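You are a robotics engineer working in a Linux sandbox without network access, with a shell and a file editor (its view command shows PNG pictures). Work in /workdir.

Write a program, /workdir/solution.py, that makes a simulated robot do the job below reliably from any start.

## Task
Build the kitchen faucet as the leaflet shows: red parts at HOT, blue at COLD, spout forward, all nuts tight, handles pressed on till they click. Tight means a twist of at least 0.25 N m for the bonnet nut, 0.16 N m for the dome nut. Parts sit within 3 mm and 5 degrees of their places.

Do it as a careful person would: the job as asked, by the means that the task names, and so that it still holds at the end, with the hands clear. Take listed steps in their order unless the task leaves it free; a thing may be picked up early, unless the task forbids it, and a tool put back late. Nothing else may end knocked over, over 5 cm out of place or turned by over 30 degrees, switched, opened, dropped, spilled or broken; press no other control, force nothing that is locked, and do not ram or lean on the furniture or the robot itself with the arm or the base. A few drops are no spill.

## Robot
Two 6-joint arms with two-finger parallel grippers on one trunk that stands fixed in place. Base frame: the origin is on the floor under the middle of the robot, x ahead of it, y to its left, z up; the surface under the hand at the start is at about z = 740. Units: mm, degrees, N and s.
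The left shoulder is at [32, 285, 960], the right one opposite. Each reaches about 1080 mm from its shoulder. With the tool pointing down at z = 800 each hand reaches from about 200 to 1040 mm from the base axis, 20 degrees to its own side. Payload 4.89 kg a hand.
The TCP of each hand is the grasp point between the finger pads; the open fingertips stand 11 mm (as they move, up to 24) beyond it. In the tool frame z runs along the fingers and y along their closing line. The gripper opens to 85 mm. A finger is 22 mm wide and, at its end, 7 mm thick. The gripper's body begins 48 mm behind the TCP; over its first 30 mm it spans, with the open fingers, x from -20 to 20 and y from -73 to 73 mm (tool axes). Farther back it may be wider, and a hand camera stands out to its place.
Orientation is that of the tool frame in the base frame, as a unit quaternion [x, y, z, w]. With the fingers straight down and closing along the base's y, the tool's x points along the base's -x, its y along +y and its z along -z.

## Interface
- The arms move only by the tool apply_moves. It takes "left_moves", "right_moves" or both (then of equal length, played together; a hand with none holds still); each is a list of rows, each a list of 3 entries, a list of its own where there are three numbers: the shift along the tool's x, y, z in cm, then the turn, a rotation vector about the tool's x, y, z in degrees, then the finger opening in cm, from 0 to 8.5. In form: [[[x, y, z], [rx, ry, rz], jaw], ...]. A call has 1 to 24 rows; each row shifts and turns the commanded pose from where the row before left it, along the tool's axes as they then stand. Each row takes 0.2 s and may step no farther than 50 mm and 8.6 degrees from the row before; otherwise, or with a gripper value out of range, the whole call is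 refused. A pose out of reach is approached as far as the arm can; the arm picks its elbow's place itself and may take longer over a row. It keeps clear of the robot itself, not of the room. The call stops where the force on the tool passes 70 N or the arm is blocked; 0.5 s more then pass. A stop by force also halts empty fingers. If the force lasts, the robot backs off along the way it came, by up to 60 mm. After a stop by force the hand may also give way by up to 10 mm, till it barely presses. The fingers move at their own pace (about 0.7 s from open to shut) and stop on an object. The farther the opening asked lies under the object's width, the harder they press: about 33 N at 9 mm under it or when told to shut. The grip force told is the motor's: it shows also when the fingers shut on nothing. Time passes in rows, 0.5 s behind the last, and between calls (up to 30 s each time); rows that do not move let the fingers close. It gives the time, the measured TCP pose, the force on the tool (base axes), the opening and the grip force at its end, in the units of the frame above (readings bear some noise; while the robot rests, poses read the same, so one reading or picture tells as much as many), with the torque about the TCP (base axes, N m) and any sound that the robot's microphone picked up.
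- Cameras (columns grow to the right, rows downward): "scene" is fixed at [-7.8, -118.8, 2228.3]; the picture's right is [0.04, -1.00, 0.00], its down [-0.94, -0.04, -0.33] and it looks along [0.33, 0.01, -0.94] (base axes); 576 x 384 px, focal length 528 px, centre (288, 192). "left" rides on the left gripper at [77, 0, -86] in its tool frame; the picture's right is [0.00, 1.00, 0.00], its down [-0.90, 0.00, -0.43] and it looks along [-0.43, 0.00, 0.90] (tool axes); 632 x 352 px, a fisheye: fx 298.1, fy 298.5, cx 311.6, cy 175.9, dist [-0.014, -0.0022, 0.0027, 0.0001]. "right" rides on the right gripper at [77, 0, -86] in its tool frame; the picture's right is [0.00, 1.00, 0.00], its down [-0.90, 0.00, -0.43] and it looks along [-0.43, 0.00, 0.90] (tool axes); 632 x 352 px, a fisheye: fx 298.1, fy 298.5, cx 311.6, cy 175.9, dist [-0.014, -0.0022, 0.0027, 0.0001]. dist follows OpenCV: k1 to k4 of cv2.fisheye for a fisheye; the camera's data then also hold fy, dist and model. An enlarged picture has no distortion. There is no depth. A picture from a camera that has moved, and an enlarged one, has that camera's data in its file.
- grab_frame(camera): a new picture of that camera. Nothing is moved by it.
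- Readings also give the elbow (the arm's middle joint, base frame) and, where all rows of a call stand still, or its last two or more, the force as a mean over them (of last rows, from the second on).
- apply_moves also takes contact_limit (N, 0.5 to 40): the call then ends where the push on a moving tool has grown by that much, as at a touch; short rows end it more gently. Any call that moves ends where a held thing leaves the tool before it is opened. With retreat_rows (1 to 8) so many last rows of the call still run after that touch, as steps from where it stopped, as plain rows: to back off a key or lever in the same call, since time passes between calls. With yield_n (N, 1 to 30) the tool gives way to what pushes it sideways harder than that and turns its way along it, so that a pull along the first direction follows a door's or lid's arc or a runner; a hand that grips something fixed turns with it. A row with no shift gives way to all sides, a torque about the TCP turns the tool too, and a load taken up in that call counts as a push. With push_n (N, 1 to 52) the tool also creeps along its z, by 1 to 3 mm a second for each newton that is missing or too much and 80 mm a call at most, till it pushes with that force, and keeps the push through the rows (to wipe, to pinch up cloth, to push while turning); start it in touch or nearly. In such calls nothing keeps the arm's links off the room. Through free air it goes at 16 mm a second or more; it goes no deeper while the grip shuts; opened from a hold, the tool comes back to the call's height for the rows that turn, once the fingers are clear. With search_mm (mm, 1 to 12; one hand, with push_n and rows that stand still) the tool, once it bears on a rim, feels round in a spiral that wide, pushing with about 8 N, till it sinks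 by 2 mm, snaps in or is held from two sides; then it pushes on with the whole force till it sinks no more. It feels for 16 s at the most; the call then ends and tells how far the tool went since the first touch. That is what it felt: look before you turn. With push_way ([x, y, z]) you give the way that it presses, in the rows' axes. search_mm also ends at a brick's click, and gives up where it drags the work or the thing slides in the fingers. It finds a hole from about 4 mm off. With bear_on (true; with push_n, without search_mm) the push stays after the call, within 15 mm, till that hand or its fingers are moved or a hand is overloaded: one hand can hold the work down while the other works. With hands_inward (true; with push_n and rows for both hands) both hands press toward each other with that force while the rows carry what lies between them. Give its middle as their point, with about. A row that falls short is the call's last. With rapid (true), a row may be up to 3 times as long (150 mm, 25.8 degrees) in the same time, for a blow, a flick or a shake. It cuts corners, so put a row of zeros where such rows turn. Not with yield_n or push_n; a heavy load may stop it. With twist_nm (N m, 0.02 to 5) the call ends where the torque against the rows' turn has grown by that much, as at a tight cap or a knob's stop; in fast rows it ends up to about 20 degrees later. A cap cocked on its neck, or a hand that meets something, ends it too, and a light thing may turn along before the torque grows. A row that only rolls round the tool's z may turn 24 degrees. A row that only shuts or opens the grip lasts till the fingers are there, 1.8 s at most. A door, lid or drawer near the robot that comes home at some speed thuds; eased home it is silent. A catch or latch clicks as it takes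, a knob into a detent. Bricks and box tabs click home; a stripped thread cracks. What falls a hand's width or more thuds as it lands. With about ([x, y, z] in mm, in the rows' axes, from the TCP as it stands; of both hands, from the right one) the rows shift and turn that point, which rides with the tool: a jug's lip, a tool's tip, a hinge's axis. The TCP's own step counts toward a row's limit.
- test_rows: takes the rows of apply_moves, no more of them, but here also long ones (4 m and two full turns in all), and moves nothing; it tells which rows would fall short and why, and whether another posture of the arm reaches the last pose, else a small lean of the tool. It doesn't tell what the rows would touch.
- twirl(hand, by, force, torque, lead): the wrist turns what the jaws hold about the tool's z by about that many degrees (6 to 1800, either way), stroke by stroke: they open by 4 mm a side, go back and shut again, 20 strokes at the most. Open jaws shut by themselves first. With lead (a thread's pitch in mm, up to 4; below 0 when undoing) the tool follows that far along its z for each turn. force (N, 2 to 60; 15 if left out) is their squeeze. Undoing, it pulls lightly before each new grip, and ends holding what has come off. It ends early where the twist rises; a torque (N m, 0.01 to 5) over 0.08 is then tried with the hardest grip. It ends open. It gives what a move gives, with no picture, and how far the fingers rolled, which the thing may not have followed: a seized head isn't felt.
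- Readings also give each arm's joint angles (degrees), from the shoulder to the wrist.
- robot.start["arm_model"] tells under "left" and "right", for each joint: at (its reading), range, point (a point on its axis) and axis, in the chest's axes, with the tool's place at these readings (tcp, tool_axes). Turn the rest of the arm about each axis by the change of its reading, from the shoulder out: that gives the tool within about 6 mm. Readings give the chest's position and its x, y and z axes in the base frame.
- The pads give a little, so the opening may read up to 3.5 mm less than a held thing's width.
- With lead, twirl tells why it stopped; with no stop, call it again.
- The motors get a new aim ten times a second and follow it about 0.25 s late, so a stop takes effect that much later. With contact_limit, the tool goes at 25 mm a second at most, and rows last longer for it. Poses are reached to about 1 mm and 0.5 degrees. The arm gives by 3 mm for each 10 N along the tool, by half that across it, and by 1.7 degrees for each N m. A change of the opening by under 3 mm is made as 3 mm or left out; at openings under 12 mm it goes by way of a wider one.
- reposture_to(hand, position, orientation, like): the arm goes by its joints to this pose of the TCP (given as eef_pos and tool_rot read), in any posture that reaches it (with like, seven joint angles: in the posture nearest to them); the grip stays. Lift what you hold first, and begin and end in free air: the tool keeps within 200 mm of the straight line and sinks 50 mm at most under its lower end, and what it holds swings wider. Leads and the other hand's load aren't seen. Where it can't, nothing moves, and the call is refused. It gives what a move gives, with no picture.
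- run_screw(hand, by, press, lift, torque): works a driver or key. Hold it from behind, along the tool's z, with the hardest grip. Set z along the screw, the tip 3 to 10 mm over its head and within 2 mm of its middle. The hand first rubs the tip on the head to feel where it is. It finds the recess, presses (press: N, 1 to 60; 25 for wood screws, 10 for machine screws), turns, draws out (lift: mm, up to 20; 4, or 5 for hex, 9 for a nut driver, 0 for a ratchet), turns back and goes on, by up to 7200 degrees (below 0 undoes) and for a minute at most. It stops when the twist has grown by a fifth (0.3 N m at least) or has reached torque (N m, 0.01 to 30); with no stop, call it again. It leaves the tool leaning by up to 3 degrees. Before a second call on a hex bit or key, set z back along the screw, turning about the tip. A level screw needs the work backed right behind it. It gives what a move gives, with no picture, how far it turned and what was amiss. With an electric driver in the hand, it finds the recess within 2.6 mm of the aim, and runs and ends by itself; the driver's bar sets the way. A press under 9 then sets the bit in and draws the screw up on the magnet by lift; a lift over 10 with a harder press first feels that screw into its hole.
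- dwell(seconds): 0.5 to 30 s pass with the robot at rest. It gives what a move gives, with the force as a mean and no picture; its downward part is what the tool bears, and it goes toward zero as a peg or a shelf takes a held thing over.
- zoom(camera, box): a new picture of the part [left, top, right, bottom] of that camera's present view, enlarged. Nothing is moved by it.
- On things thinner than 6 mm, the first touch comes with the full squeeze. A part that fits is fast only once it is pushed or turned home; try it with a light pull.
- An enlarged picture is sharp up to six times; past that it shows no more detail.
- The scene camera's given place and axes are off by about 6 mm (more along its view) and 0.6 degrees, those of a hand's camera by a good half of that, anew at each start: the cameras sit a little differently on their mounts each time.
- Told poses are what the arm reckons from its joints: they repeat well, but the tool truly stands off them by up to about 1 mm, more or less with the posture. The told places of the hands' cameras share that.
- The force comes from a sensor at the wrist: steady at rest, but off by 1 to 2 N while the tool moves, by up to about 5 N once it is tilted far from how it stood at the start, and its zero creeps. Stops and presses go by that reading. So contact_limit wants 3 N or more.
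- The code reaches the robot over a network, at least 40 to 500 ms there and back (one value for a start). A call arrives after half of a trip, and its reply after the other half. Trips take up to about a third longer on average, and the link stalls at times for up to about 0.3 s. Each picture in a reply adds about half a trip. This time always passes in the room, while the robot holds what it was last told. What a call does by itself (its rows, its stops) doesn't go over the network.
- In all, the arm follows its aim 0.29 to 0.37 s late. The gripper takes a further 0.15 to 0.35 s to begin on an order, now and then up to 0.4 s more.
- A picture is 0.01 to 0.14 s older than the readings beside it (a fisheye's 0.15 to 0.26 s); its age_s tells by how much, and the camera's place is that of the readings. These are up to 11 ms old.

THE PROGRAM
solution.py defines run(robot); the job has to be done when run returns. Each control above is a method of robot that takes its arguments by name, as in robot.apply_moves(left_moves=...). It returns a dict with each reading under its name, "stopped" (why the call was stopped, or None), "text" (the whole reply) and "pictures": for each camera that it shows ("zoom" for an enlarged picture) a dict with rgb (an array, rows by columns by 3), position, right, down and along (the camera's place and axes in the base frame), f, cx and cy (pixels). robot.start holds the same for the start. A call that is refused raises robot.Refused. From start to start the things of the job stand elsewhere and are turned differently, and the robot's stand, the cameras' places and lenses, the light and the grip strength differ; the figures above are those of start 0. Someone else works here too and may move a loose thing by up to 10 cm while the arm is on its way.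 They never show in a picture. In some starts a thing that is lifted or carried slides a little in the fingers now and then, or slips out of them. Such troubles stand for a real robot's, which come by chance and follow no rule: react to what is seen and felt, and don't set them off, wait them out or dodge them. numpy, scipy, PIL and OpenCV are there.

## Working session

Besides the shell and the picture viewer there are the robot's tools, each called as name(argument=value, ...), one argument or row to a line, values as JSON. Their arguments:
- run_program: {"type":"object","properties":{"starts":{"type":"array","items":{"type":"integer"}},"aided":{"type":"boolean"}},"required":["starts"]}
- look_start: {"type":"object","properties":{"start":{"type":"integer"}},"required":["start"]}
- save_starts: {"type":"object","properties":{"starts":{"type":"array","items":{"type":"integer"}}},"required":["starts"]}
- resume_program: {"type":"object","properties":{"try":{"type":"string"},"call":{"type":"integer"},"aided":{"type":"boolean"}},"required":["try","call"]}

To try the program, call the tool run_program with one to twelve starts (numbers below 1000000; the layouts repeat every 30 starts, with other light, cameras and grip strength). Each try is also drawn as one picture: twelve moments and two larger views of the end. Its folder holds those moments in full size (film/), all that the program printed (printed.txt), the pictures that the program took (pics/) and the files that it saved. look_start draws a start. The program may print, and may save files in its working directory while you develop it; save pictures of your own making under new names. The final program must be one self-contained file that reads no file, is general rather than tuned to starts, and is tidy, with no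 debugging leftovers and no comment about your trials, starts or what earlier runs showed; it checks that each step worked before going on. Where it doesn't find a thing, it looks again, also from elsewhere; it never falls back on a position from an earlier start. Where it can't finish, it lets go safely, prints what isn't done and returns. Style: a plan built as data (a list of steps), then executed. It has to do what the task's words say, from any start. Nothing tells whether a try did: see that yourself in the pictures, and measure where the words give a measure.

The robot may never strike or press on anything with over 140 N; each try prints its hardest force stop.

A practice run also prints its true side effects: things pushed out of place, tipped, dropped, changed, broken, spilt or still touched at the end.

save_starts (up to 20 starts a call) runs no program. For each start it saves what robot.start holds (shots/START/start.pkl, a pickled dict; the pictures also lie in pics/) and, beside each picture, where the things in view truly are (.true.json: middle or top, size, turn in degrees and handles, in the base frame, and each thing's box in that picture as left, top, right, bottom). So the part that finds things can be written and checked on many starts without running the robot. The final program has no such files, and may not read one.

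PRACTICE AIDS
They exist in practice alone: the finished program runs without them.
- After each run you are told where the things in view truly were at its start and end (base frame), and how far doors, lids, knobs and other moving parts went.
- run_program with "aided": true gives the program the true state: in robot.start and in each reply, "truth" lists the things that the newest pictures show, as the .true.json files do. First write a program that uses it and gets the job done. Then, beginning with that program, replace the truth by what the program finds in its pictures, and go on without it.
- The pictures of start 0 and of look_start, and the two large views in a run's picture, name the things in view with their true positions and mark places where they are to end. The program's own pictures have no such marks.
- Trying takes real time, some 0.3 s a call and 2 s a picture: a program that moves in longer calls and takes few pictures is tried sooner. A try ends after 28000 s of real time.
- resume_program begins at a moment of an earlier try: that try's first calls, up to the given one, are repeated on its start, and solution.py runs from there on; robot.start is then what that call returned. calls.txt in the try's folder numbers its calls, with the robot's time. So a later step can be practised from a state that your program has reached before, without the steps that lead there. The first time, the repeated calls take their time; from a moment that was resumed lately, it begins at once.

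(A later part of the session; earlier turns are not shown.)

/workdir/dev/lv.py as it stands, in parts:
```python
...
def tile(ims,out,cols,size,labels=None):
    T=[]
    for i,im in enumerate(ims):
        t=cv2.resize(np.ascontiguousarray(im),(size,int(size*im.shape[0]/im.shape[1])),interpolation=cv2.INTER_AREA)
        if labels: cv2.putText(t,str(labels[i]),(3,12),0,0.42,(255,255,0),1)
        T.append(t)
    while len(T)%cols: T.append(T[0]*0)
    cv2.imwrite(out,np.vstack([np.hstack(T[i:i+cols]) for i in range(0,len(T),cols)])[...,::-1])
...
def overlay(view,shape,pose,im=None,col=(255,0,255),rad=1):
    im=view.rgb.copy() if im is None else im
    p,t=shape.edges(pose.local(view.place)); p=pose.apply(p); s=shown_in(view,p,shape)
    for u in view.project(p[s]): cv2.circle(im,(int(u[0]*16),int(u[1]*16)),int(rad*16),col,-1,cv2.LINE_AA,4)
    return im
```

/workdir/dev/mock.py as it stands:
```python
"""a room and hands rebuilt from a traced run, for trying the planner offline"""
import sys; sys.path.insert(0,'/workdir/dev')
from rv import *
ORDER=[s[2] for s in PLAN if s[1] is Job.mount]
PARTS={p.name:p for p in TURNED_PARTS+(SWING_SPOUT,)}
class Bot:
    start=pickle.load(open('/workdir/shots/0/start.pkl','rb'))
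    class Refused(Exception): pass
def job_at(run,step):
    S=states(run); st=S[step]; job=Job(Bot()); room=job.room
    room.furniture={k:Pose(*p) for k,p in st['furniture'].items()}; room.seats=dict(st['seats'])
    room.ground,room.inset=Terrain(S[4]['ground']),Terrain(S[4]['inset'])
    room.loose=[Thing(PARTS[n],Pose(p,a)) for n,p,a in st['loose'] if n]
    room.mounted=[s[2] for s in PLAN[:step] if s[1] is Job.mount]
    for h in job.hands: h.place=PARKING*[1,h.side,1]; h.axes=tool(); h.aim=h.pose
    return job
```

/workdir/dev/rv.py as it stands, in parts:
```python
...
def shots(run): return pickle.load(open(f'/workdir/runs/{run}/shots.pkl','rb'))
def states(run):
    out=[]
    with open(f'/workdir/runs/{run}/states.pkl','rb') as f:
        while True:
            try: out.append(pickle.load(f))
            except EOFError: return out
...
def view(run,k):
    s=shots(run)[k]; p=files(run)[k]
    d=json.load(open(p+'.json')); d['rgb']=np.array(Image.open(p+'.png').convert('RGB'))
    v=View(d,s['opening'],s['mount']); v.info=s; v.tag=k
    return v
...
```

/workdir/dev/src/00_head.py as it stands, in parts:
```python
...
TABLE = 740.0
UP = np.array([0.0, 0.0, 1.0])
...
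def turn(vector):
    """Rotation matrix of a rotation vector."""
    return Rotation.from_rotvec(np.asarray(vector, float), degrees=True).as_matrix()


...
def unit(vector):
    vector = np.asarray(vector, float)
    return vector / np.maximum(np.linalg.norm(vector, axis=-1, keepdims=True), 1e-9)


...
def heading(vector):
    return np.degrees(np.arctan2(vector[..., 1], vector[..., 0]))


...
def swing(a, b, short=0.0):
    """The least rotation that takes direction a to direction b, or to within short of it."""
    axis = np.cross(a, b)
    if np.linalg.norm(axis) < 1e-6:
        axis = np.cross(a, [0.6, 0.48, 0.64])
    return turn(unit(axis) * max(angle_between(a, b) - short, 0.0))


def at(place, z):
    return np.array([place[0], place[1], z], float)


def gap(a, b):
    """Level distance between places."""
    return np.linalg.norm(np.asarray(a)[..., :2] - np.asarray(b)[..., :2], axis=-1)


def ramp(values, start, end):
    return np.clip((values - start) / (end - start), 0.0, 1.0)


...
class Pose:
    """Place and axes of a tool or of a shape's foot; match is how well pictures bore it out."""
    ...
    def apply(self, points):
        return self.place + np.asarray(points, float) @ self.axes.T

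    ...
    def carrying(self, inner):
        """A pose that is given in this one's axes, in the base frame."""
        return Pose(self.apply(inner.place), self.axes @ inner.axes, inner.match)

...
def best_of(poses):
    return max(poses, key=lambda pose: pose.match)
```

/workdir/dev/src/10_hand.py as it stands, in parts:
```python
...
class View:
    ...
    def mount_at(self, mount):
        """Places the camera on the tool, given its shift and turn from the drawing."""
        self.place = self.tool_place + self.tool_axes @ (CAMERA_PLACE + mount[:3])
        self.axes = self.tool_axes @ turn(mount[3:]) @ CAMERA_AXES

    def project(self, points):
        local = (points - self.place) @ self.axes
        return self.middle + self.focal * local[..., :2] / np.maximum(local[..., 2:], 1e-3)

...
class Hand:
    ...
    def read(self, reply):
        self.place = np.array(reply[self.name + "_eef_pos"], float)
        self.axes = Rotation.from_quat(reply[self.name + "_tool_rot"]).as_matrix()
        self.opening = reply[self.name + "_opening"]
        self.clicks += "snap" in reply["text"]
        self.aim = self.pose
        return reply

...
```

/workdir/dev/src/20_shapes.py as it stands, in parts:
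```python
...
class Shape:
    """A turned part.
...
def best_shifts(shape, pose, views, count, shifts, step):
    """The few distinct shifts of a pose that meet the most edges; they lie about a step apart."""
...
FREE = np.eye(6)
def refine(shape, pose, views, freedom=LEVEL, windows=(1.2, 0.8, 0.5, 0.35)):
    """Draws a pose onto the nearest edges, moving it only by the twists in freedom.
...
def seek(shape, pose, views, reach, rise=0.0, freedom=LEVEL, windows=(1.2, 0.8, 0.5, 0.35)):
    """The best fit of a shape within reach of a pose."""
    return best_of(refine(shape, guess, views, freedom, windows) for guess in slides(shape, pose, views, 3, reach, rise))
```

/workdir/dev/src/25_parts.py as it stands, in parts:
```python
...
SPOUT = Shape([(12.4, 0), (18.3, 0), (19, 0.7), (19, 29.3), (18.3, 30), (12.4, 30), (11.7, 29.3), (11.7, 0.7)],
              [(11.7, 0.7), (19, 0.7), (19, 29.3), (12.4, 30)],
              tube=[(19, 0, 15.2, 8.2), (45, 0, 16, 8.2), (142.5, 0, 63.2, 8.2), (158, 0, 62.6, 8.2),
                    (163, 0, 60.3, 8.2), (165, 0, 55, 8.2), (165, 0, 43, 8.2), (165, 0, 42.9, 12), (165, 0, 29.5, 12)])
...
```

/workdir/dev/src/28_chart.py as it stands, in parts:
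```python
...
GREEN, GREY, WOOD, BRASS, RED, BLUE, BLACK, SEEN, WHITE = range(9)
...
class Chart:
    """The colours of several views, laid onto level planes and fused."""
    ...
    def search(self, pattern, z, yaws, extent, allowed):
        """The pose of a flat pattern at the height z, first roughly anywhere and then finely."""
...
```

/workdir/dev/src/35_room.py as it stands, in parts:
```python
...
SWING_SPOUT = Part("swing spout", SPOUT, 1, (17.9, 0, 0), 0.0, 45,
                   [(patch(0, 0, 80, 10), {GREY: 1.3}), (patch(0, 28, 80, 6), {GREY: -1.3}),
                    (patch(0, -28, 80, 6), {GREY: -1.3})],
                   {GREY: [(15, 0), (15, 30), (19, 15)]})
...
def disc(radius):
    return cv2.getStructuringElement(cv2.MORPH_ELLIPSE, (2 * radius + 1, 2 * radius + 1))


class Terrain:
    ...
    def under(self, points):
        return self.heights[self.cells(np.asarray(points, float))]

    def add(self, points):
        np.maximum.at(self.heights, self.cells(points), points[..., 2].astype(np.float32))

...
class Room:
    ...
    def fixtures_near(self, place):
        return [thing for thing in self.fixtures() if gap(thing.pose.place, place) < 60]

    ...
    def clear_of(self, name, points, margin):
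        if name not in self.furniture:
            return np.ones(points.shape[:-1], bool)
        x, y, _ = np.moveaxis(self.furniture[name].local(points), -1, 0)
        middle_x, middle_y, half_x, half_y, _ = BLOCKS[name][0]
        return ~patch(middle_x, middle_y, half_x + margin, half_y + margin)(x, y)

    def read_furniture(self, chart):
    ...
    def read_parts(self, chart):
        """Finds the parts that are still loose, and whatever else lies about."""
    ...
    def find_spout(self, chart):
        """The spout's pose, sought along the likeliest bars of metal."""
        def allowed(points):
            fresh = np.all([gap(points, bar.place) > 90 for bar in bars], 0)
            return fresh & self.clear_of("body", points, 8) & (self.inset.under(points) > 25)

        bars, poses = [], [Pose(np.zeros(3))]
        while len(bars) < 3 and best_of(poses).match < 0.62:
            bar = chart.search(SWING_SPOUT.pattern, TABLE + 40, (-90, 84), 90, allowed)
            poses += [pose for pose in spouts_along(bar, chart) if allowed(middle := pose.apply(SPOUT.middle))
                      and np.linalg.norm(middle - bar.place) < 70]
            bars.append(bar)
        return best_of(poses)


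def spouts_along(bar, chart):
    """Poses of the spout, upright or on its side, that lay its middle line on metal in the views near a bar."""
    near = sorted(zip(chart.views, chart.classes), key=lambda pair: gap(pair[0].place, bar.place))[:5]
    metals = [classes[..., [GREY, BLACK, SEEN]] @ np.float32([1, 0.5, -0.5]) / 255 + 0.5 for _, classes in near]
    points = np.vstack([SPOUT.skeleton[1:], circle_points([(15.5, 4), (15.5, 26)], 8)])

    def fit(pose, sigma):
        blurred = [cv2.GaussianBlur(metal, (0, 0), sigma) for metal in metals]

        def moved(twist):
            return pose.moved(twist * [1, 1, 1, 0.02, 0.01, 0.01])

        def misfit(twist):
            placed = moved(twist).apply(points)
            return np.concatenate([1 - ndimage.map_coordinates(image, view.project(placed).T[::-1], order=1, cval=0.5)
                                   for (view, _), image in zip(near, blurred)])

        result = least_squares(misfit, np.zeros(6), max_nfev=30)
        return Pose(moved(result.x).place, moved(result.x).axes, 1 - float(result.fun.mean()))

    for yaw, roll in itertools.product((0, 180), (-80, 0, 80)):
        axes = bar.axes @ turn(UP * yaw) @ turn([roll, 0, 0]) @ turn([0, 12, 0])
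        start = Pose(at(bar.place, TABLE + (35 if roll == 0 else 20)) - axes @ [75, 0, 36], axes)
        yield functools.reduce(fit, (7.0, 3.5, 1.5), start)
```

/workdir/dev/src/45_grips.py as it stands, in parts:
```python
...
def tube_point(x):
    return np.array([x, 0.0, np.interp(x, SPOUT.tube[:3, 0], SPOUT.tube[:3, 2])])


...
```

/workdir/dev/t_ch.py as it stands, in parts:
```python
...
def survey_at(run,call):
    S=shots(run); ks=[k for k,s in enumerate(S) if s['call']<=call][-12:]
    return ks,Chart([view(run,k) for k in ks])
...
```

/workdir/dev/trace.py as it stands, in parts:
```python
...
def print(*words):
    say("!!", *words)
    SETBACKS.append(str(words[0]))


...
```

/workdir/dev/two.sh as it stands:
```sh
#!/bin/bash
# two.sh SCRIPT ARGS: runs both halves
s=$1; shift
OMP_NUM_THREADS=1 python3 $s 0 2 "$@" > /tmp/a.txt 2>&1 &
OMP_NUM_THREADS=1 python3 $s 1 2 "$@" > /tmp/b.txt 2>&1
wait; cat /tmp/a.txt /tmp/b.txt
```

View /tmp/o.png

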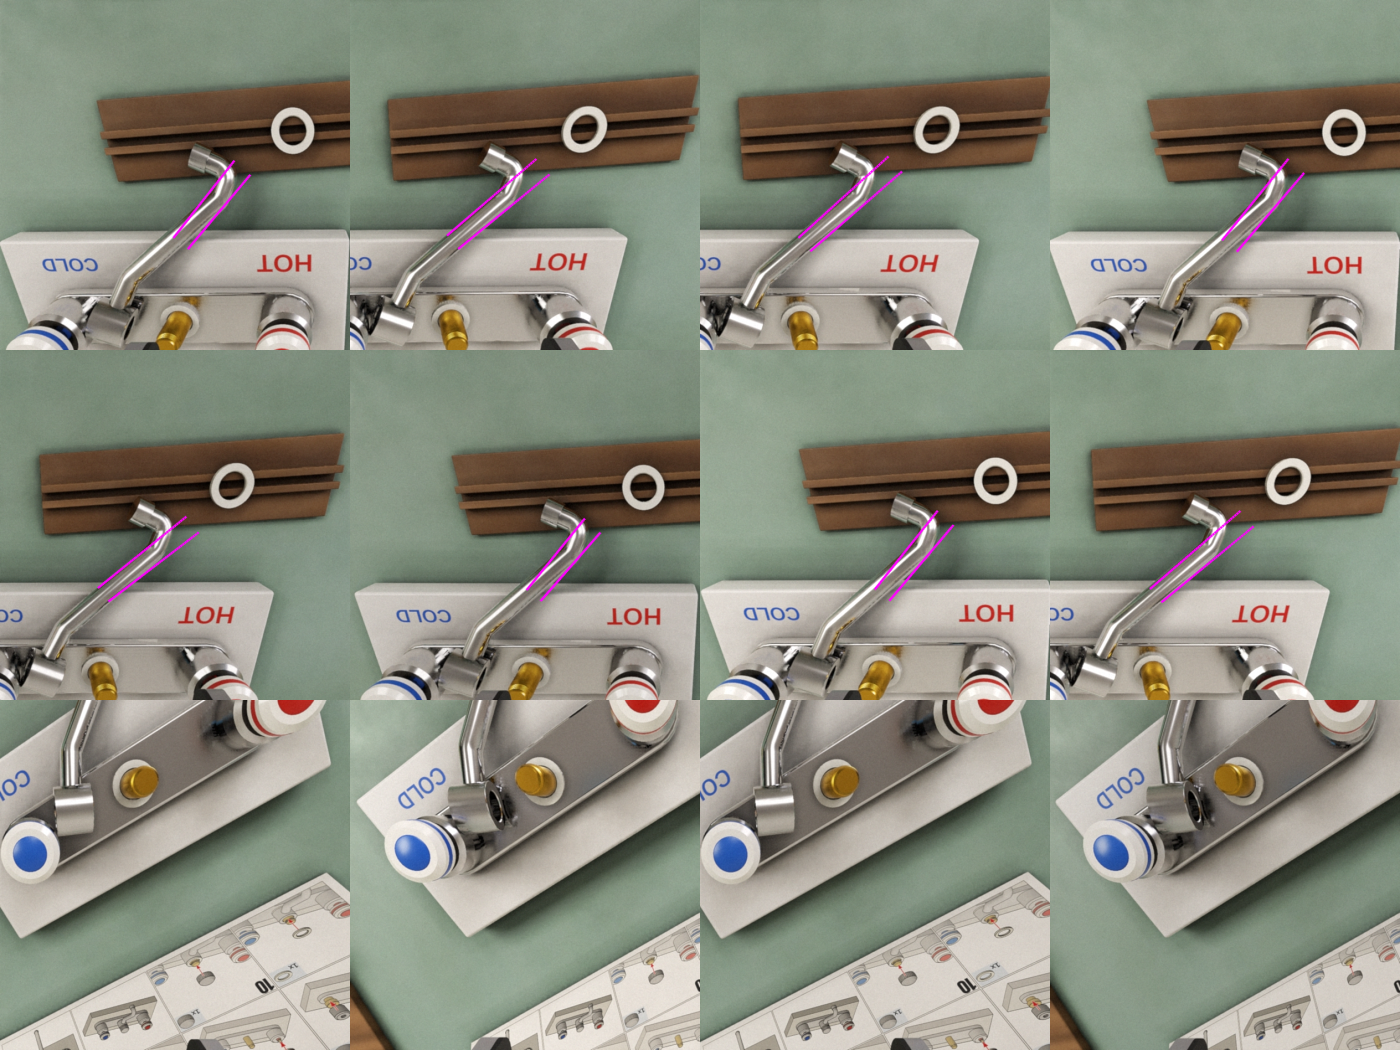

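```bash
cd /workdir; cat > dev/t_sp.py <<'EOF'
import sys,time; sys.path.insert(0,'/workdir/dev')
from t_ch import *
PIPE=Shape([(0,0),(8.2,0),(8.2,100),(0,100)],[])
def box(pose,*spans):
    """Shifts along a pose's axis, level across it and square to both; each span is (reach, step)."""
    across=unit(np.cross(UP,pose.axis))
    ticks=[np.arange(-r,r+1e-6,s) for r,s in spans]
    return np.stack(np.meshgrid(*ticks),-1).reshape(-1,3)@np.array([pose.axis,across,np.cross(pose.axis,across)])
def search_spout(rough,views,log=None):
    a,b=tube_point(45),tube_point(140)
    inner=Pose(a,swing(UP,b-a)); g=rough.carrying(inner)
    pipes=[]
    for yaw,pitch in itertools.product(np.arange(-15,16,2.5),np.arange(-30,31,6)):
        axes=turn(UP*(heading(g.axis)+yaw))@turn([0,90+pitch,0])
        p=Pose(g.apply(UP*50)-axes@(UP*50),axes)
        pipes+=best_shifts(PIPE,p,views,1,box(p,(60,15),(19.2,1.6),(36,3)),1.6)
    pipe=refine(PIPE,best_of(pipes),views,FREE,(2,1.2))
    if log is not None: log.append(pipe); print('  pipe',best_of(pipes).match,pipe.apply(UP*50),pipe.axis)
    guesses=[]
    for flip,roll in itertools.product((0,180),range(0,360,10)):
        axes=turn(UP*roll)@turn([flip,0,0])
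        p=pipe.carrying(Pose(UP*50-axes@(UP*50),axes)).carrying(inner.inverse)
        guesses+=best_shifts(SPOUT,p,views,1,box(pipe,(40,1.6),(1.6,1.6),(3,3)),1.6)
    guesses.sort(key=lambda g:-g.match)
    P=[seek(SPOUT,g,views,4,4,FREE,(3,2,1.2,1.2)) for g in guesses[:8]]
    if log is not None: print('  ',np.array([[g.match,p.match,p.tilt/100] for g,p in zip(guesses,P)]).T*100)
    return best_of(P)
if __name__=='__main__':
  ims=[]
  for run,call,K in (('027_start93',790,(230,244,260,286)),('027_start90',886,(None,)),('027_start90',943,(None,))):
    ks,C=survey_at(run,call); j=job_at(run,20); j.room.read_furniture(C); j.room.read_parts(C)
    guess=j.room.loose[0].pose
    for k in K:
      if k is None: k=[i for i,s in enumerate(shots(run)) if s['call']<=(904 if call==886 else 949)][-2]
      V=[view(run,k+i) for i in (0,1)]
      for v in V: v.screens=j.room.fixtures_near(v.info['point'])
      t=time.time(); L=[]
      pose=search_spout(guess,V,L)
      print(k,time.time()-t,pose.match,pose.apply(SPOUT.middle),pose.tilt)
      ims+=[overlay(v,SPOUT,pose,overlay(v,PIPE,L[0],rad=1.5,col=(0,255,255)),rad=1.5) for v in V]
  tile(ims,'/tmp/o.png',4,370)
EOF
python3 dev/t_sp.py
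```

```text
  pipe 0.5805104637145996 [446.9 -55.3 759. ] [-0.6  0.8 -0.2]
   [[ 48.4  47.5  47.5  47.2  46.7  46.4  46.3  46.2]
 [ 47.1  37.   42.7  35.4  36.1  38.1  36.8  32.2]
 [149.6 112.7 152.7 128.8 104.4 112.8  37.4 100.1]]
230 13.86336088180542 0.47092899046089653 [457.6 -64.9 758.1] 149.59362436363344
  pipe 0.578604736328125 [424.  -31.4 784.8] [-0.6  0.7 -0.4]
   [[ 55.4  49.1  48.7  48.1  48.1  47.2  47.1  46.4]
 [ 55.   34.7  44.4  55.3  51.7  55.8  45.4  55.3]
 [  5.1  18.5  72.    4.4  78.6 102.1  55.7  90. ]]
244 12.6629319190979 0.5578842741109823 [441.5 -47.  795.5] 102.12968691632055
  pipe 0.585324478149414 [448.2 -55.2 750.8] [-0.6  0.8 -0. ]
   [[ 47.2  47.   46.6  46.   45.9  45.4  45.4  45.4]
 [ 43.3  25.5  39.5  30.3  43.5  28.4  26.8  25.1]
 [ 98.6  54.2 142.7 142.2 152.6  47.4  80.7  42.1]]
260 12.589848041534424 0.43457011055460515 [459.1 -66.7 750.2] 152.63974456965062
  pipe 0.5893025016784668 [449.9 -61.  772.8] [-0.6  0.6  0.5]
   [[ 43.9  43.2  43.1  42.9  42.6  42.3  42.1  41.9]
 [ 27.6  19.9  24.6  13.7  19.6  19.4  20.2   5.9]
 [ 82.1  17.9 115.7 110.4 124.   73.8  34.2 159.5]]
286 12.645939826965332 0.2759560507645326 [444.  -57.8 779.5] 82.05611729899928
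  pipe 0.5205187797546387 [470.7   6.3 792.5] [-0.7  0.7 -0. ]
   [[ 50.1  49.9  49.5  47.   46.9  45.5  45.3  44.8]
 [110.1 108.1  89.4  74.2  64.4  67.1  63.1  65.4]
 [ 27.6  27.3  29.2  33.9  33.6 153.5 139.7 141.2]]
255 13.00679898262024 1.1010024949633856 [476.5   1.9 795.1] 27.617243492906788
  pipe 0.5227022171020508 [485.4  -7.4 767.3] [-0.7  0.7  0.1]
   [[ 48.1  47.8  47.4  47.1  46.5  45.4  45.3  45.2]
 [ 50.3  59.1  57.   52.6  63.3  47.5  37.7  37.3]
 [145.1  22.2  27.9 147.7  23.1  43.6 146.4 133.3]]
269 12.585310459136963 0.6327434567068154 [486.1  -8.6 772.4] 23.075183247241473
```

View /tmp/o.png

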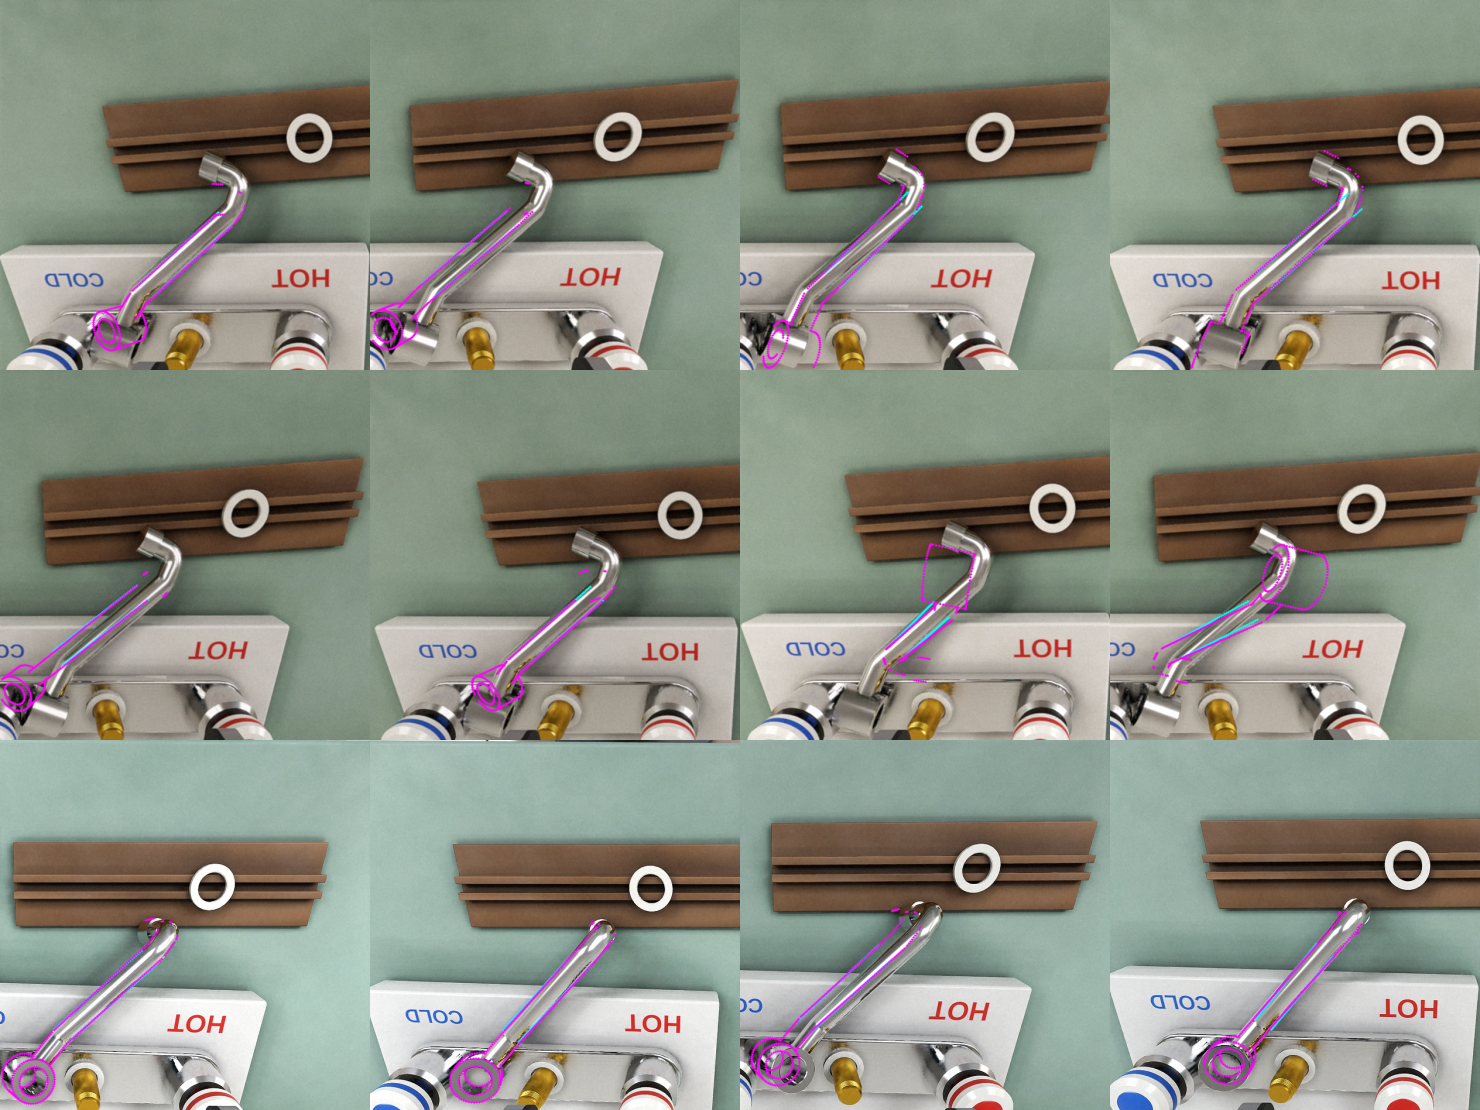

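```bash
cd /workdir; cat > dev/t_sp2.py <<'EOF'
import sys,time; sys.path.insert(0,'/workdir/dev')
from t_ch import *
def busy(view):
    light=cv2.GaussianBlur(np.log(view.rgb[...,1]+np.float32(6)),(0,0),0.8)
    return cv2.morphologyEx(light,cv2.MORPH_GRADIENT,disc(3))
ims=[]
for run,call,p in (('027_start93',790,[447,-53,788]),('027_start90',886,[479,-2,797])):
    ks,C=survey_at(run,call); p=np.array(p,float)
    near=sorted(zip(C.views,C.classes),key=lambda q:gap(q[0].place,p))[:3]
    print(near[0][0].rgb.shape,near[0][0].focal)
    for v,c in near:
        m=c[...,[GREY,BLACK,SEEN]]@np.float32([1,.5,-.5])/255+.5
        b=np.clip(m,0,1)*ramp(busy(v),0.1,0.35)
        for im in (v.rgb,np.dstack([(255*b).astype(np.uint8)]*3)):
            ims.append(cv2.getRectSubPix(np.ascontiguousarray(im),(260,260),tuple(map(float,v.project(p)))))
tile(ims,'/tmp/o.png',6,250)
EOF
python3 dev/t_sp2.py
```

```text
(632, 632, 3) 341.6
(632, 632, 3) 341.6
```

View /tmp/o.png

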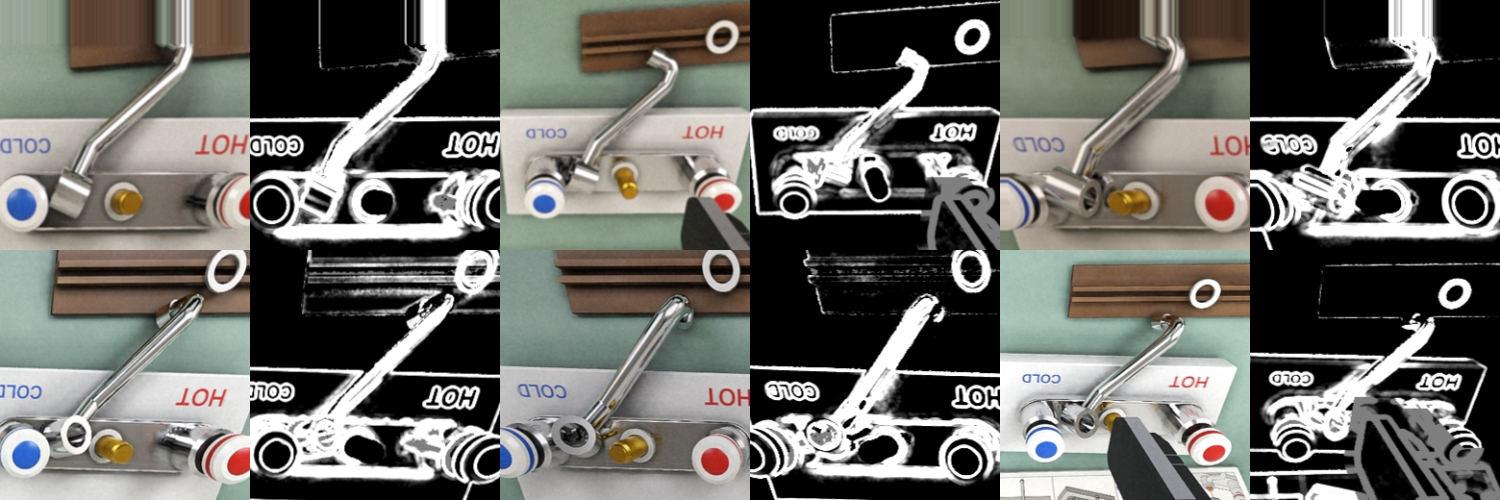

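```bash
cd /workdir; cat dev/t_ch3.py; echo ------; cat dev/t_ch4.py | head -30; grep -c "chart.*swing" runs/02[4-7]*/log.txt | tr '\n' ' '; sed -n 1,60p dev/trace.py
```

```text
import sys; sys.path.insert(0,'/workdir/dev')
from t_ch import *
ims=[];names=[]
for run in sys.argv[1:]:
    views=[view(run,k) for k in range(12)]; m=states(run)[4]['mounts']
    for v in views: v.mount_at(m[v.info['hand']=='right'])
    C=Chart(views); R=Room(); R.read_furniture(C)
    grid=level_grid([600,0],500,898,6.0,TABLE+6); col=C.colours(grid)
    img=(np.clip(np.dstack([col[...,GREY],col[...,GREEN],col[...,BLACK]+0.5*col[...,WOOD]+col[...,BLUE]]),0,1)*255).astype(np.uint8)
    ok=(R.inset.under(grid)>1).astype(np.uint8)
    img[(ok-cv2.erode(ok,np.ones((3,3))))>0]=255
    ims.append(np.ascontiguousarray(img[::-1,::-1])); cv2.putText(ims[-1],run[-3:],(2,160),0,0.45,(255,255,0))
Image.fromarray(np.vstack([np.hstack(ims[k:k+4]) for k in range(0,len(ims),4)])).save('/tmp/ch.png')
------
import sys,re; sys.path.insert(0,'/workdir/dev')
from t_ch import *
def study(run,call,C,R):
    bars=[]; out=[]
    def allowed(points):
        fresh = np.all([gap(points, bar.place) > 90 for bar in bars], 0)
        return fresh & R.clear_of("body", points, 8) & (R.inset.under(points) > 25)
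    for _ in range(3):
        bar=C.search(SWING_SPOUT.pattern, TABLE + 40, (-90, 84), 90, allowed)
        P=[p for p in spouts_along(bar,C) if allowed(m:=p.apply(SPOUT.middle)) and np.linalg.norm(m-bar.place)<70]
        bars.append(bar)
        out.append(f"{bar.match:.2f}>"+(f"{best_of(P).match:.2f}{best_of(P).apply(SPOUT.middle)[:2].round().astype(int)}" if P else '-'))
    print(run[-3:],call,*out,flush=True)
for run in sys.argv[1:]:
    step=-1
    for l in open(f'/workdir/runs/{run}/log.txt').read().split('\n'):
        if '] == ' in l: step+=1
        if '  chart ' in l and step in (3,20):
            call=int(re.match(r'\[\d+s c(\d+)',l)[1])
            if step==3:
                views=[view(run,k) for k in range(12)]; m=states(run)[4]['mounts']
                for v in views: v.mount_at(m[v.info['hand']=='right'])
                C=Chart(views)
            else: C=survey_at(run,call)[1]
            R=job_at(run,max(step,4)).room; R.read_furniture(C); study(run,call,C,R)
runs/024_start60/log.txt:3 runs/024_start61/log.txt:2 runs/024_start62/log.txt:3 runs/024_start63/log.txt:3 runs/024_start64/log.txt:5 runs/024_start65/log.txt:2 runs/024_start66/log.txt:12 runs/024_start72/log.txt:2 runs/025_start67/log.txt:3 runs/025_start68/log.txt:2 runs/025_start69/log.txt:6 runs/025_start70/log.txt:3 runs/025_start71/log.txt:4 runs/025_start73/log.txt:2 runs/025_start94/log.txt:4 runs/025_start96/log.txt:4 runs/026_start126/log.txt:6 runs/026_start74/log.txt:2 runs/026_start75/log.txt:4 runs/026_start76/log.txt:3 runs/026_start77/log.txt:11 runs/026_start78/log.txt:6 runs/026_start79/log.txt:2 runs/026_start99/log.txt:3 runs/027_start107/log.txt:8 runs/027_start108/log.txt:10 runs/027_start129/log.txt:7 runs/027_start156/log.txt:9 runs/027_start90/log.txt:9 runs/027_start91/log.txt:7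 runs/027_start92/log.txt:9 runs/027_start93/log.txt:11 

# ---------------------------------------------------------------- development trace
import os, pickle, resource, time, traceback
np.set_printoptions(precision=1, suppress=True, linewidth=250)
NOW = {"t": 0.0, "calls": 0, "truth": {}, "pics": 0}
SHOTS, RESUME, STOP = [], None, 99


LOG, MOVES = open("log.txt", "w"), open("moves.txt", "w")
_print, SETBACKS = print, []


def say(*words):
    _print(f"[{NOW['t']:.0f}s c{NOW['calls']}]", *words, flush=True, file=LOG)


def print(*words):
    say("!!", *words)
    SETBACKS.append(str(words[0]))


def show(p):
    return f"{p.place} tilt {p.tilt:.1f} m {p.match:.2f}"


def true_near(name, place):
    ts = NOW["truth"].get(name, [])
    if not ts:
        return ""
    t = min(ts, key=lambda t: gap(t["centre"], place))
    return f"true {t['centre']} tilt {t['tilt']}"


class Traced:
    def __init__(self, robot):
        self.robot, self.start, self.Refused = robot, robot.start, robot.Refused

    def __getattr__(self, name):
        def call(**kw):
            NOW["calls"] += 1
            try:
                r = getattr(self.robot, name)(**kw)
            except self.robot.Refused as e:
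                say("REFUSED", name, str(e)[:200]); raise
            NOW["t"] = r.get("time_s", NOW["t"]) or NOW["t"]
            for hand in getattr(NOW.get("job"), "hands", []):
                rows = kw.get(hand.name + "_moves")
                if name == "apply_moves" and rows or name == "twirl" and kw["hand"] == hand.name:
                    sent = hand.aim
                    for row in rows or []:
                        sent = sent.carrying(Pose(10 * np.array(row[0]), turn(row[1])))
                    _print(NOW["calls"], r["time_s"], hand.name, len(rows or []), "aim", sent.place, "off", r[hand.name + "_eef_pos"] - sent.place,
                           "jaw", round(hand.jaw, 1), r[hand.name + "_opening"], "F", r[hand.name + "_wrist_force"], r[hand.name + "_grasp_force"],
                           {k: v for k, v in kw.items() if "moves" not in k} or "", (r["stopped"] or "")[:70], file=MOVES, flush=True)
            if r.get("truth"):
                seen = {}
                for t in r["truth"]:
                    seen.setdefault(t["name"], []).append(t)
                NOW["truth"].update(seen)
```

```bash
cd /workdir; cat > dev/t_ch5.py <<'EOF'
"""t_ch5.py PART PARTS: the chart's spout against the truth, over saved surveys"""
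import sys,re,time,os; sys.path.insert(0,'/workdir/dev')
from t_ch import *
cases=[]
for d in sorted(glob.glob('/workdir/runs/02[4-9]_*/pics'))+sorted(glob.glob('/workdir/runs/03*_*/pics')):
    run=d.split('/')[-2]; step=-1; pend=[]; seen=set()
    for l in open(f'/workdir/runs/{run}/log.txt').read().split('\n'):
        if '] == ' in l: step+=1
        if '  chart ' in l and step in (3,20): pend.append((run,int(re.match(r'\[\d+s c(\d+)',l)[1]),step))
        m=re.search(r'inspect .*true \[([^\]]*)\] tilt (\d+)',l)
        if m and step==20:
            for p in pend:
                if p[2]==3 and 'all' not in sys.argv: continue
                if (m[1],p[2]) not in seen or run.endswith(('90','93')): cases.append((*p,np.array(eval(m[1])),int(m[2])))
                seen.add((m[1],p[2]))
            pend=[]
for run,call,step,true,tilt in cases[int(sys.argv[1])::int(sys.argv[2])]:
    if step==3:
        views=[view(run,k) for k in range(12)]; m=states(run)[4]['mounts']
        for v in views: v.mount_at(m[v.info['hand']=='right'])
        C=Chart(views)
    else: C=survey_at(run,call)[1]
    R=job_at(run,max(step,4)).room; R.read_furniture(C); t=time.time(); p=R.find_spout(C)
    print(run[-3:],call,f'm{p.match:.2f} off',(p.apply(SPOUT.middle)-true).round().astype(int),f'tilt {p.tilt:.0f}/{tilt} {time.time()-t:.0f}s',flush=True)
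EOF
dev/two.sh dev/t_ch5.py > /tmp/old.txt
cat > /tmp/e3.py <<'EOF'
import sys; sys.path.insert(0,'dev'); from edit import sub
sub('35_room.py',
('''            poses += [pose for pose in spouts_along(bar, chart) if allowed(middle := pose.apply(SPOUT.middle))
                      and np.linalg.norm(middle - bar.place) < 70]
''','''            poses += [pose for pose in spouts_along(bar, chart) if self.inset.under(middle := pose.apply(SPOUT.middle))
                      and np.linalg.norm(middle - bar.place) < 90]
'''),
('''def spouts_along(bar, chart):''','''def metal_map(view, classes):
    """How far each pixel is grey and streaked, as bright metal is; one half where it is hidden."""
    light = cv2.GaussianBlur(np.log(view.rgb[..., 1] + np.float32(6)), (0, 0), 0.8)
    streaked = ramp(cv2.morphologyEx(light, cv2.MORPH_GRADIENT, disc(3)), 0.0, 0.35)
    return (streaked * (classes[..., GREY] + 0.5 * classes[..., BLACK]) - 0.5 * classes[..., SEEN]) / 255 + 0.5


def spouts_along(bar, chart):'''),
('''    metals = [classes[..., [GREY, BLACK, SEEN]] @ np.float32([1, 0.5, -0.5]) / 255 + 0.5 for _, classes in near]
''','''    metals = [metal_map(*pair) for pair in near]
'''),
('''    def fit(pose, sigma):
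        blurred = [cv2.GaussianBlur(metal, (0, 0), sigma) for metal in metals]

''','''    def fit(pose, blurred):
'''),
('''    for yaw, roll in itertools.product((0, 180), (-80, 0, 80)):
        axes = bar.axes @ turn(UP * yaw) @ turn([roll, 0, 0]) @ turn([0, 12, 0])
        start = Pose(at(bar.place, TABLE + (35 if roll == 0 else 20)) - axes @ [75, 0, 36], axes)
        yield functools.reduce(fit, (7.0, 3.5, 1.5), start)''',
'''    stages = [[cv2.GaussianBlur(metal, (0, 0), sigma) for metal in metals] for sigma in (7.0, 3.5, 1.5)]
    for yaw, roll, along in itertools.product((0, 180), (-80, 0, 80), (30, 75, 120)):
        axes = bar.axes @ turn(UP * yaw) @ turn([roll, 0, 0]) @ turn([0, 12, 0])
        start = Pose(at(bar.place, TABLE + (35 if roll == 0 else 20)) - axes @ [along, 0, 36], axes)
        yield functools.reduce(fit, stages, start)'''))
EOF
python3 /tmp/e3.py; dev/two.sh dev/t_ch5.py > /tmp/new.txt; paste /tmp/old.txt /tmp/new.txt | expand -t 60
```

```text
t63 664 m0.66 off [-1  7  8] tilt 14/12 1s                  t63 664 m0.65 off [-1  7  9] tilt 15/12 1s
t66 741 m0.75 off [ 4 -3  4] tilt 89/90 1s                  t66 741 m0.71 off [ 5 -4  1] tilt 87/90 1s
t69 689 m0.79 off [-5  1  6] tilt 76/90 1s                  t69 689 m0.72 off [-5 -1  6] tilt 77/90 1s
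126 580 m0.83 off [4 3 5] tilt 103/90 1s                    126 580 m0.81 off [4 3 6] tilt 101/90 1s
126 703 m0.78 off [ 2 -3  5] tilt 96/90 1s                  126 703 m0.75 off [ 2 -3  5] tilt 96/90 1s
t75 650 m0.75 off [-4  0 13] tilt 11/12 1s                  t75 650 m0.66 off [-4  0 14] tilt 8/12 1s
t78 756 m0.73 off [6 1 5] tilt 82/90 1s                     t78 756 m0.68 off [4 3 7] tilt 95/90 1s
107 884 m0.85 off [-5  2  4] tilt 75/90 1s                  107 884 m0.82 off [-5  1  3] tilt 78/90 1s
129 874 m0.75 off [-5 -1 14] tilt 16/12 1s                  129 874 m0.71 off [-5 -1 14] tilt 15/12 1s
t90 943 m0.80 off [-31  31 -14] tilt 21/28 1s               t90 943 m0.75 off [-28  32 -13] tilt 19/28 1s
t93 790 m0.78 off [-40  36 -11] tilt 33/91 1s               t93 790 m0.71 off [-40  36  -6] tilt 38/91 1s
t93 896 m0.79 off [-45  36  -7] tilt 48/91 1s               t93 896 m0.72 off [-40  36  -6] tilt 34/91 2s
t93 1025 m0.77 off [-43  36 -11] tilt 42/91 1s              t93 1025 m0.70 off [-46  45 -12] tilt 5/91 1s
t66 634 m0.81 off [ 5 -2  3] tilt 85/90 1s                  t66 634 m0.75 off [ 5 -3  0] tilt 90/90 1s
t67 586 m0.71 off [ 2  4 13] tilt 6/2 1s                    t67 586 m0.67 off [2 4 7] tilt 9/2 1s
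t96 653 m0.89 off [4 4 3] tilt 102/90 1s                    t96 653 m0.84 off [4 3 0] tilt 103/90 1s
126 642 m0.84 off [ 0 -3  4] tilt 106/90 1s                 126 642 m0.79 off [ 1 -3  4] tilt 101/90 1s
126 764 m0.86 off [ 2 -4  4] tilt 87/90 1s                  126 764 m0.82 off [ 1 -3  4] tilt 102/90 1s
t78 611 m0.82 off [0 6 4] tilt 111/105 1s                   t78 611 m0.79 off [0 6 3] tilt 113/105 1s
t99 596 m0.73 off [-8  0  6] tilt 73/96 1s                  t99 596 m0.68 off [-6 -3  1] tilt 123/96 2s
108 1042 m0.79 off [-2  3  6] tilt 85/90 1s                 108 1042 m0.75 off [-3  3  4] tilt 90/90 1s
t90 886 m0.80 off [-47  47  -8] tilt 30/28 1s               t90 886 m0.76 off [-32  38  -9] tilt 23/28 1s
t90 1011 m0.77 off [-2  6 11] tilt 12/12 1s                 t90 1011 m0.75 off [-2  6 11] tilt 13/12 1s
t93 846 m0.78 off [-41  36 -13] tilt 32/91 1s               t93 846 m0.70 off [-41  35 -10] tilt 37/91 1s
t93 969 m0.78 off [-41  34 -12] tilt 40/91 1s               t93 969 m0.71 off [-41  34  -9] tilt 36/91 1s
t93 1075 m0.77 off [-40  35 -12] tilt 26/91 1s              t93 1075 m0.71 off [-46  44 -14] tilt 10/91 2s
```

```bash
cd /workdir; cat > dev/t_sp3.py <<'EOF'
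import sys,time; sys.path.insert(0,'/workdir/dev')
from t_ch import *
ims=[]
for run,call,p in (('027_start93',790,[447,-53,788]),('027_start90',886,[479,-2,797])):
    ks,C=survey_at(run,call); p=np.array(p,float); R=job_at(run,20).room; R.read_furniture(C)
    bar=C.search(SWING_SPOUT.pattern, TABLE + 40, (-90, 84), 90, lambda g:R.clear_of("body", g, 8) & (R.inset.under(g) > 25))
    print(bar.place,heading(bar.axes[:,0]),bar.match)
    P=sorted(spouts_along(bar,C),key=lambda q:-q.match)
    for q in P[:7]: print(f'  {q.match:.2f}',q.apply(SPOUT.middle)-p,round(q.tilt),round(heading(q.axes[:,0])))
    V=sorted(C.views,key=lambda v:gap(v.place,p))[:3]
    for v in V:
        im=overlay(v,SPOUT,P[0],rad=0.6)
        ims.append(cv2.getRectSubPix(im,(260,260),tuple(map(float,v.project(p)))))
tile(ims,'/tmp/o.png',3,400)
EOF
python3 dev/t_sp3.py
```

```text
[350.  -4. 780.] -10.999999999999998 0.33040985465049744
  0.82 [  0.8   2.2 -18.5] 115 154
  0.75 [  4.3 -13.4  -7.8] 62 -28
  0.74 [  4.7 -13.   -4.8] 48 -31
  0.71 [-39.5  36.3  -6.2] 38 127
  0.70 [-39.1  35.7  -8.4] 31 129
  0.70 [-34.8  36.8  -9.8] 17 134
  0.70 [-45.4  44.2 -13.4] 7 -53
[404.  76. 780.] -51.0 0.42746832966804504
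  0.76 [-32.4  37.7  -8.8] 23 143
  0.76 [-32.5  37.7  -8.8] 22 143
  0.76 [-32.4  37.7  -9. ] 22 143
  0.76 [-32.3  37.6  -9.1] 22 143
  0.76 [-28.6  32.  -10. ] 23 131
  0.76 [-28.6  32.  -10. ] 23 131
  0.76 [-28.6  32.  -10. ] 23 131
```

```bash
cd /workdir; cat > /tmp/e3.py <<'EOF'
import sys; sys.path.insert(0,'dev'); from edit import sub
sub('35_room.py',
('''and np.linalg.norm(middle - bar.place) < 90]''','''and np.linalg.norm(middle - bar.place) < 130]'''),
('''(30, 75, 120)):''','''(-25, 25, 75, 125, 175)):'''))
EOF
python3 /tmp/e3.py; dev/two.sh dev/t_ch5.py all > /tmp/new.txt; awk '{print}' /tmp/new.txt | paste - - | expand -t 58
```

```text
t60 89 m0.70 off [ 2 -8  5] tilt 16/17 2s                 t62 88 m0.72 off [-5  2 13] tilt 9/12 2s
t63 664 m0.65 off [-1  7  8] tilt 15/12 1s                t66 88 m0.68 off [ 7 -1  0] tilt 108/90 2s
t66 741 m0.71 off [ 2 -6  7] tilt 78/90 2s                t67 88 m0.69 off [1 4 6] tilt 9/2 4s
t68 89 m0.68 off [0 3 3] tilt 3/7 2s                      t69 689 m0.72 off [-5 -1  6] tilt 75/90 2s
t71 89 m0.61 off [-4 -2 10] tilt 8/24 4s                  t94 89 m0.70 off [-1  2  9] tilt 14/5 2s
t96 653 m0.84 off [4 3 0] tilt 102/90 2s                  126 580 m0.81 off [4 3 6] tilt 101/90 2s
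126 703 m0.75 off [ 1 -4  5] tilt 106/90 1s               t74 89 m0.72 off [-4  0  9] tilt 21/17 2s
t75 650 m0.66 off [-4  0 14] tilt 8/12 2s                 t78 88 m0.72 off [3 3 7] tilt 10/12 2s
t78 756 m0.67 off [ 6 -1  7] tilt 84/90 2s                t99 89 m0.69 off [-4 -3  2] tilt 126/96 2s
107 89 m0.73 off [-3  0  7] tilt 7/12 2s                  108 89 m0.72 off [3 3 7] tilt 11/12 2s
129 89 m0.72 off [-4  0 -1] tilt 75/96 2s                 t90 89 m0.68 off [ 2 -8  2] tilt 14/17 2s
t90 943 m0.87 off [ 7 -5 -5] tilt 8/28 2s                 t93 89 m0.67 off [-4 -5  9] tilt 23/17 2s
t93 846 m0.84 off [-2 -1 -6] tilt 115/91 2s               t93 969 m0.84 off [ -1   1 -14] tilt 115/91 2s
t93 1075 m0.79 off [  0   0 -12] tilt 91/91 3s            t61 88 m0.70 off [-7 -5  7] tilt 19/17 2s
t63 89 m0.67 off [-2 -6  9] tilt 23/17 2s                 t65 89 m0.62 off [-3 -5  5] tilt 19/17 2s
t66 634 m0.75 off [ 5 -3  0] tilt 90/90 2s                t72 89 m0.63 off [-13   3   3] tilt 27/12 1s
t67 586 m0.67 off [1 4 7] tilt 9/2 2s                     t69 89 m0.70 off [-2 -3  1] tilt 123/96 2s
t70 89 m0.75 off [-3 -6 11] tilt 15/12 2s                 t73 89 m0.68 off [4 0 5] tilt 13/12 2s
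t96 88 m0.73 off [ 6 -1  2] tilt 111/90 2s                126 88 m0.73 off [6 0 4] tilt 104/90 2s
126 642 m0.79 off [ 1 -3  4] tilt 102/90 2s               126 764 m0.82 off [ 1 -4  3] tilt 82/90 2s
t75 88 m0.69 off [-3  2 12] tilt 9/12 2s                  t76 89 m0.74 off [ 0 -5  9] tilt 17/12 2s
t78 611 m0.79 off [0 6 3] tilt 113/105 2s                 t79 89 m0.74 off [ 4 -3  3] tilt 17/17 2s
t99 596 m0.68 off [-4 -3  2] tilt 123/96 2s               107 884 m0.82 off [-5  2  5] tilt 71/90 2s
108 1042 m0.75 off [-3  3  4] tilt 90/90 2s               129 874 m0.71 off [-5 -1 14] tilt 15/12 2s
t90 886 m0.81 off [-2 -2  7] tilt 26/28 2s                t90 1011 m0.75 off [-2  6 11] tilt 13/12 2s
t93 790 m0.82 off [ -1   0 -10] tilt 102/91 2s            t93 896 m0.82 off [  1  -1 -11] tilt 141/91 3s
t93 1025 m0.81 off [-5 -2 -2] tilt 126/91 2s              
```

```bash
cd /workdir; sed -e 's/^    R=job_at(run,max(step,4)).*/    R=job_at(run,max(step,4)).room; R.read_furniture(C); study(R,C)/' -e '/print(run\[-3:\],call,f/d' -e 's/^for run,call,step,true,tilt in cases/from t_st import study\nimport t_st\nfor run,call,step,true,tilt in cases/' dev/t_ch5.py | sed 's/study(R,C)/study(R,C,run,call,true)/' > dev/t_ch6.py
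cat > dev/t_st.py <<'EOF'
from t_ch import *
def study(R,C,run,call,true):
    bars=[]; out=[]
    def allowed(points):
        fresh = np.all([gap(points, bar.place) > 90 for bar in bars], 0)
        return fresh & R.clear_of("body", points, 8) & (R.inset.under(points) > 25)
    for _ in range(3):
        bar=C.search(SWING_SPOUT.pattern, TABLE + 40, (-90, 84), 90, allowed)
        P=[p for p in spouts_along(bar,C) if R.inset.under(m:=p.apply(SPOUT.middle)) and np.linalg.norm(m-bar.place)<130]
        bars.append(bar)
        good=[p.match for p in P if gap(p.apply(SPOUT.middle),true)<25]; bad=[p for p in P if gap(p.apply(SPOUT.middle),true)>=25]
        b=best_of(bad) if bad else None
        out.append(f"{max(good,default=0)*100:2.0f}/"+(f"{b.match*100:.0f}{'B' if not R.clear_of('body',b.apply(SPOUT.middle),8) else ' '}z{b.apply(SPOUT.middle)[2]-740:<4.0f}" if b else '-       '))
    print(run[-3:],f'{call:4}',*out,flush=True)
EOF
dev/two.sh dev/t_ch6.py all | paste - - | expand -t 50
```

```text
t60   89 70/56 z106  66/60 z41   70/56 z116       t62   88 72/53 z32   73/42 z102  73/47 z50  
t63  664 65/51 z39    0/51 z69   65/50 z30        t66   88 68/57 z91    0/46 z92    0/68Bz29  
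t66  741 71/56 z28   71/47 z42   71/57 z27        t67   88  0/50 z32   69/52 z70   72/43 z59  
t68   89 68/41 z38    0/45 z49   68/44 z103       t69  689 72/49 z52   67/52 z96   72/47 z48  
t71   89 61/51 z55   59/52 z-49  61/52 z25        t94   89 70/39 z100  70/39 z112   0/50 z55  
t96  653 84/58 z25    0/59 z26    0/69Bz-31       126  580 81/52 z4     0/71Bz-49   0/69Bz66  
126  703 75/51 z32   71/48 z26   75/44 z33        t74   89 72/58 z42   69/61 z-38   0/48 z-6  
t75  650 66/47 z43   66/46 z-48  67/44 z46        t78   88 72/52 z27   68/50 z80   72/56 z26  
t78  756 67/54 z101  67/55 z19   67/41 z47        t99   89 69/50 z76   63/49 z18   69/48 z85  
107   89 73/54 z37   73/44 z83   75/51 z43        108   89 72/49 z34   68/49 z105  72/51 z28  
129   89 72/50 z26   65/50 z22   72/48 z82        t90   89 68/59 z41   68/59 z41   68/54 z117 
t90  943 87/75 z44    0/49 z43    0/47 z81        t93   89 67/40 z29   67/54 z135  70/42 z33  
t93  846 84/70 z38    0/42 z-58   0/49 z34        t93  969 84/71 z39    0/44 z71    0/42 z80  
t93 1075  0/49 z45   79/71 z34    0/56 z41        t61   88 70/59 z45    0/47 z41   70/51 z60  
t63   89 67/36 z55   67/53 z70   71/58 z34        t65   89 62/46 z39    0/48 z9    62/49 z73  
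t66  634 75/52 z27   75/49 z27   75/46 z-4        t72   89 63/52 z42   63/56 z-1    0/48 z61  
t67  586 67/54 z37   71/51 z40    0/54 z90        t69   89 70/48 z70   63/48 z33   70/47 z56  
t70   89 75/56 z30   75/45 z45   75/56 z30        t73   89 68/55 z120  72/51 z35   67/52 z82  
t96   88 73/61 z104   0/46 z95   73/62 z98        126   88 73/59 z108   0/45 z95   73/58 z99  
126  642 79/43 z32   79/42 z29   81/45 z18        126  764 82/42 z29   76/39 z35   82/49 z24  
t75   88 69/56 z28   65/57 z-44  68/54 z37        t76   89 74/53 z39    0/48 z62    0/45 z25  
t78  611 79/49 z60   71/37 z-7   79/50 z43        t79   89 74/58 z40   74/53 z91   74/50 z46  
t99  596 68/45 z33   68/48 z57   67/46 z90        107  884 82/49 z34   76/50 z97   82/58Bz36  
108 1042 75/55 z29   75/52 z-38  73/57 z33        129  874 71/58 z25   66/56Bz3    73/49 z32  
t90  886 81/76 z48    0/54 z-3   68/79Bz-26       t90 1011 75/51 z46   75/48 z10   75/53 z26  
t93  790 82/71 z42    0/47 z77    0/40 z-61       t93  896  0/50 z87   82/72 z42    0/50 z35  
t93 1025 81/70 z36    0/56 z28    0/56 z28        
```

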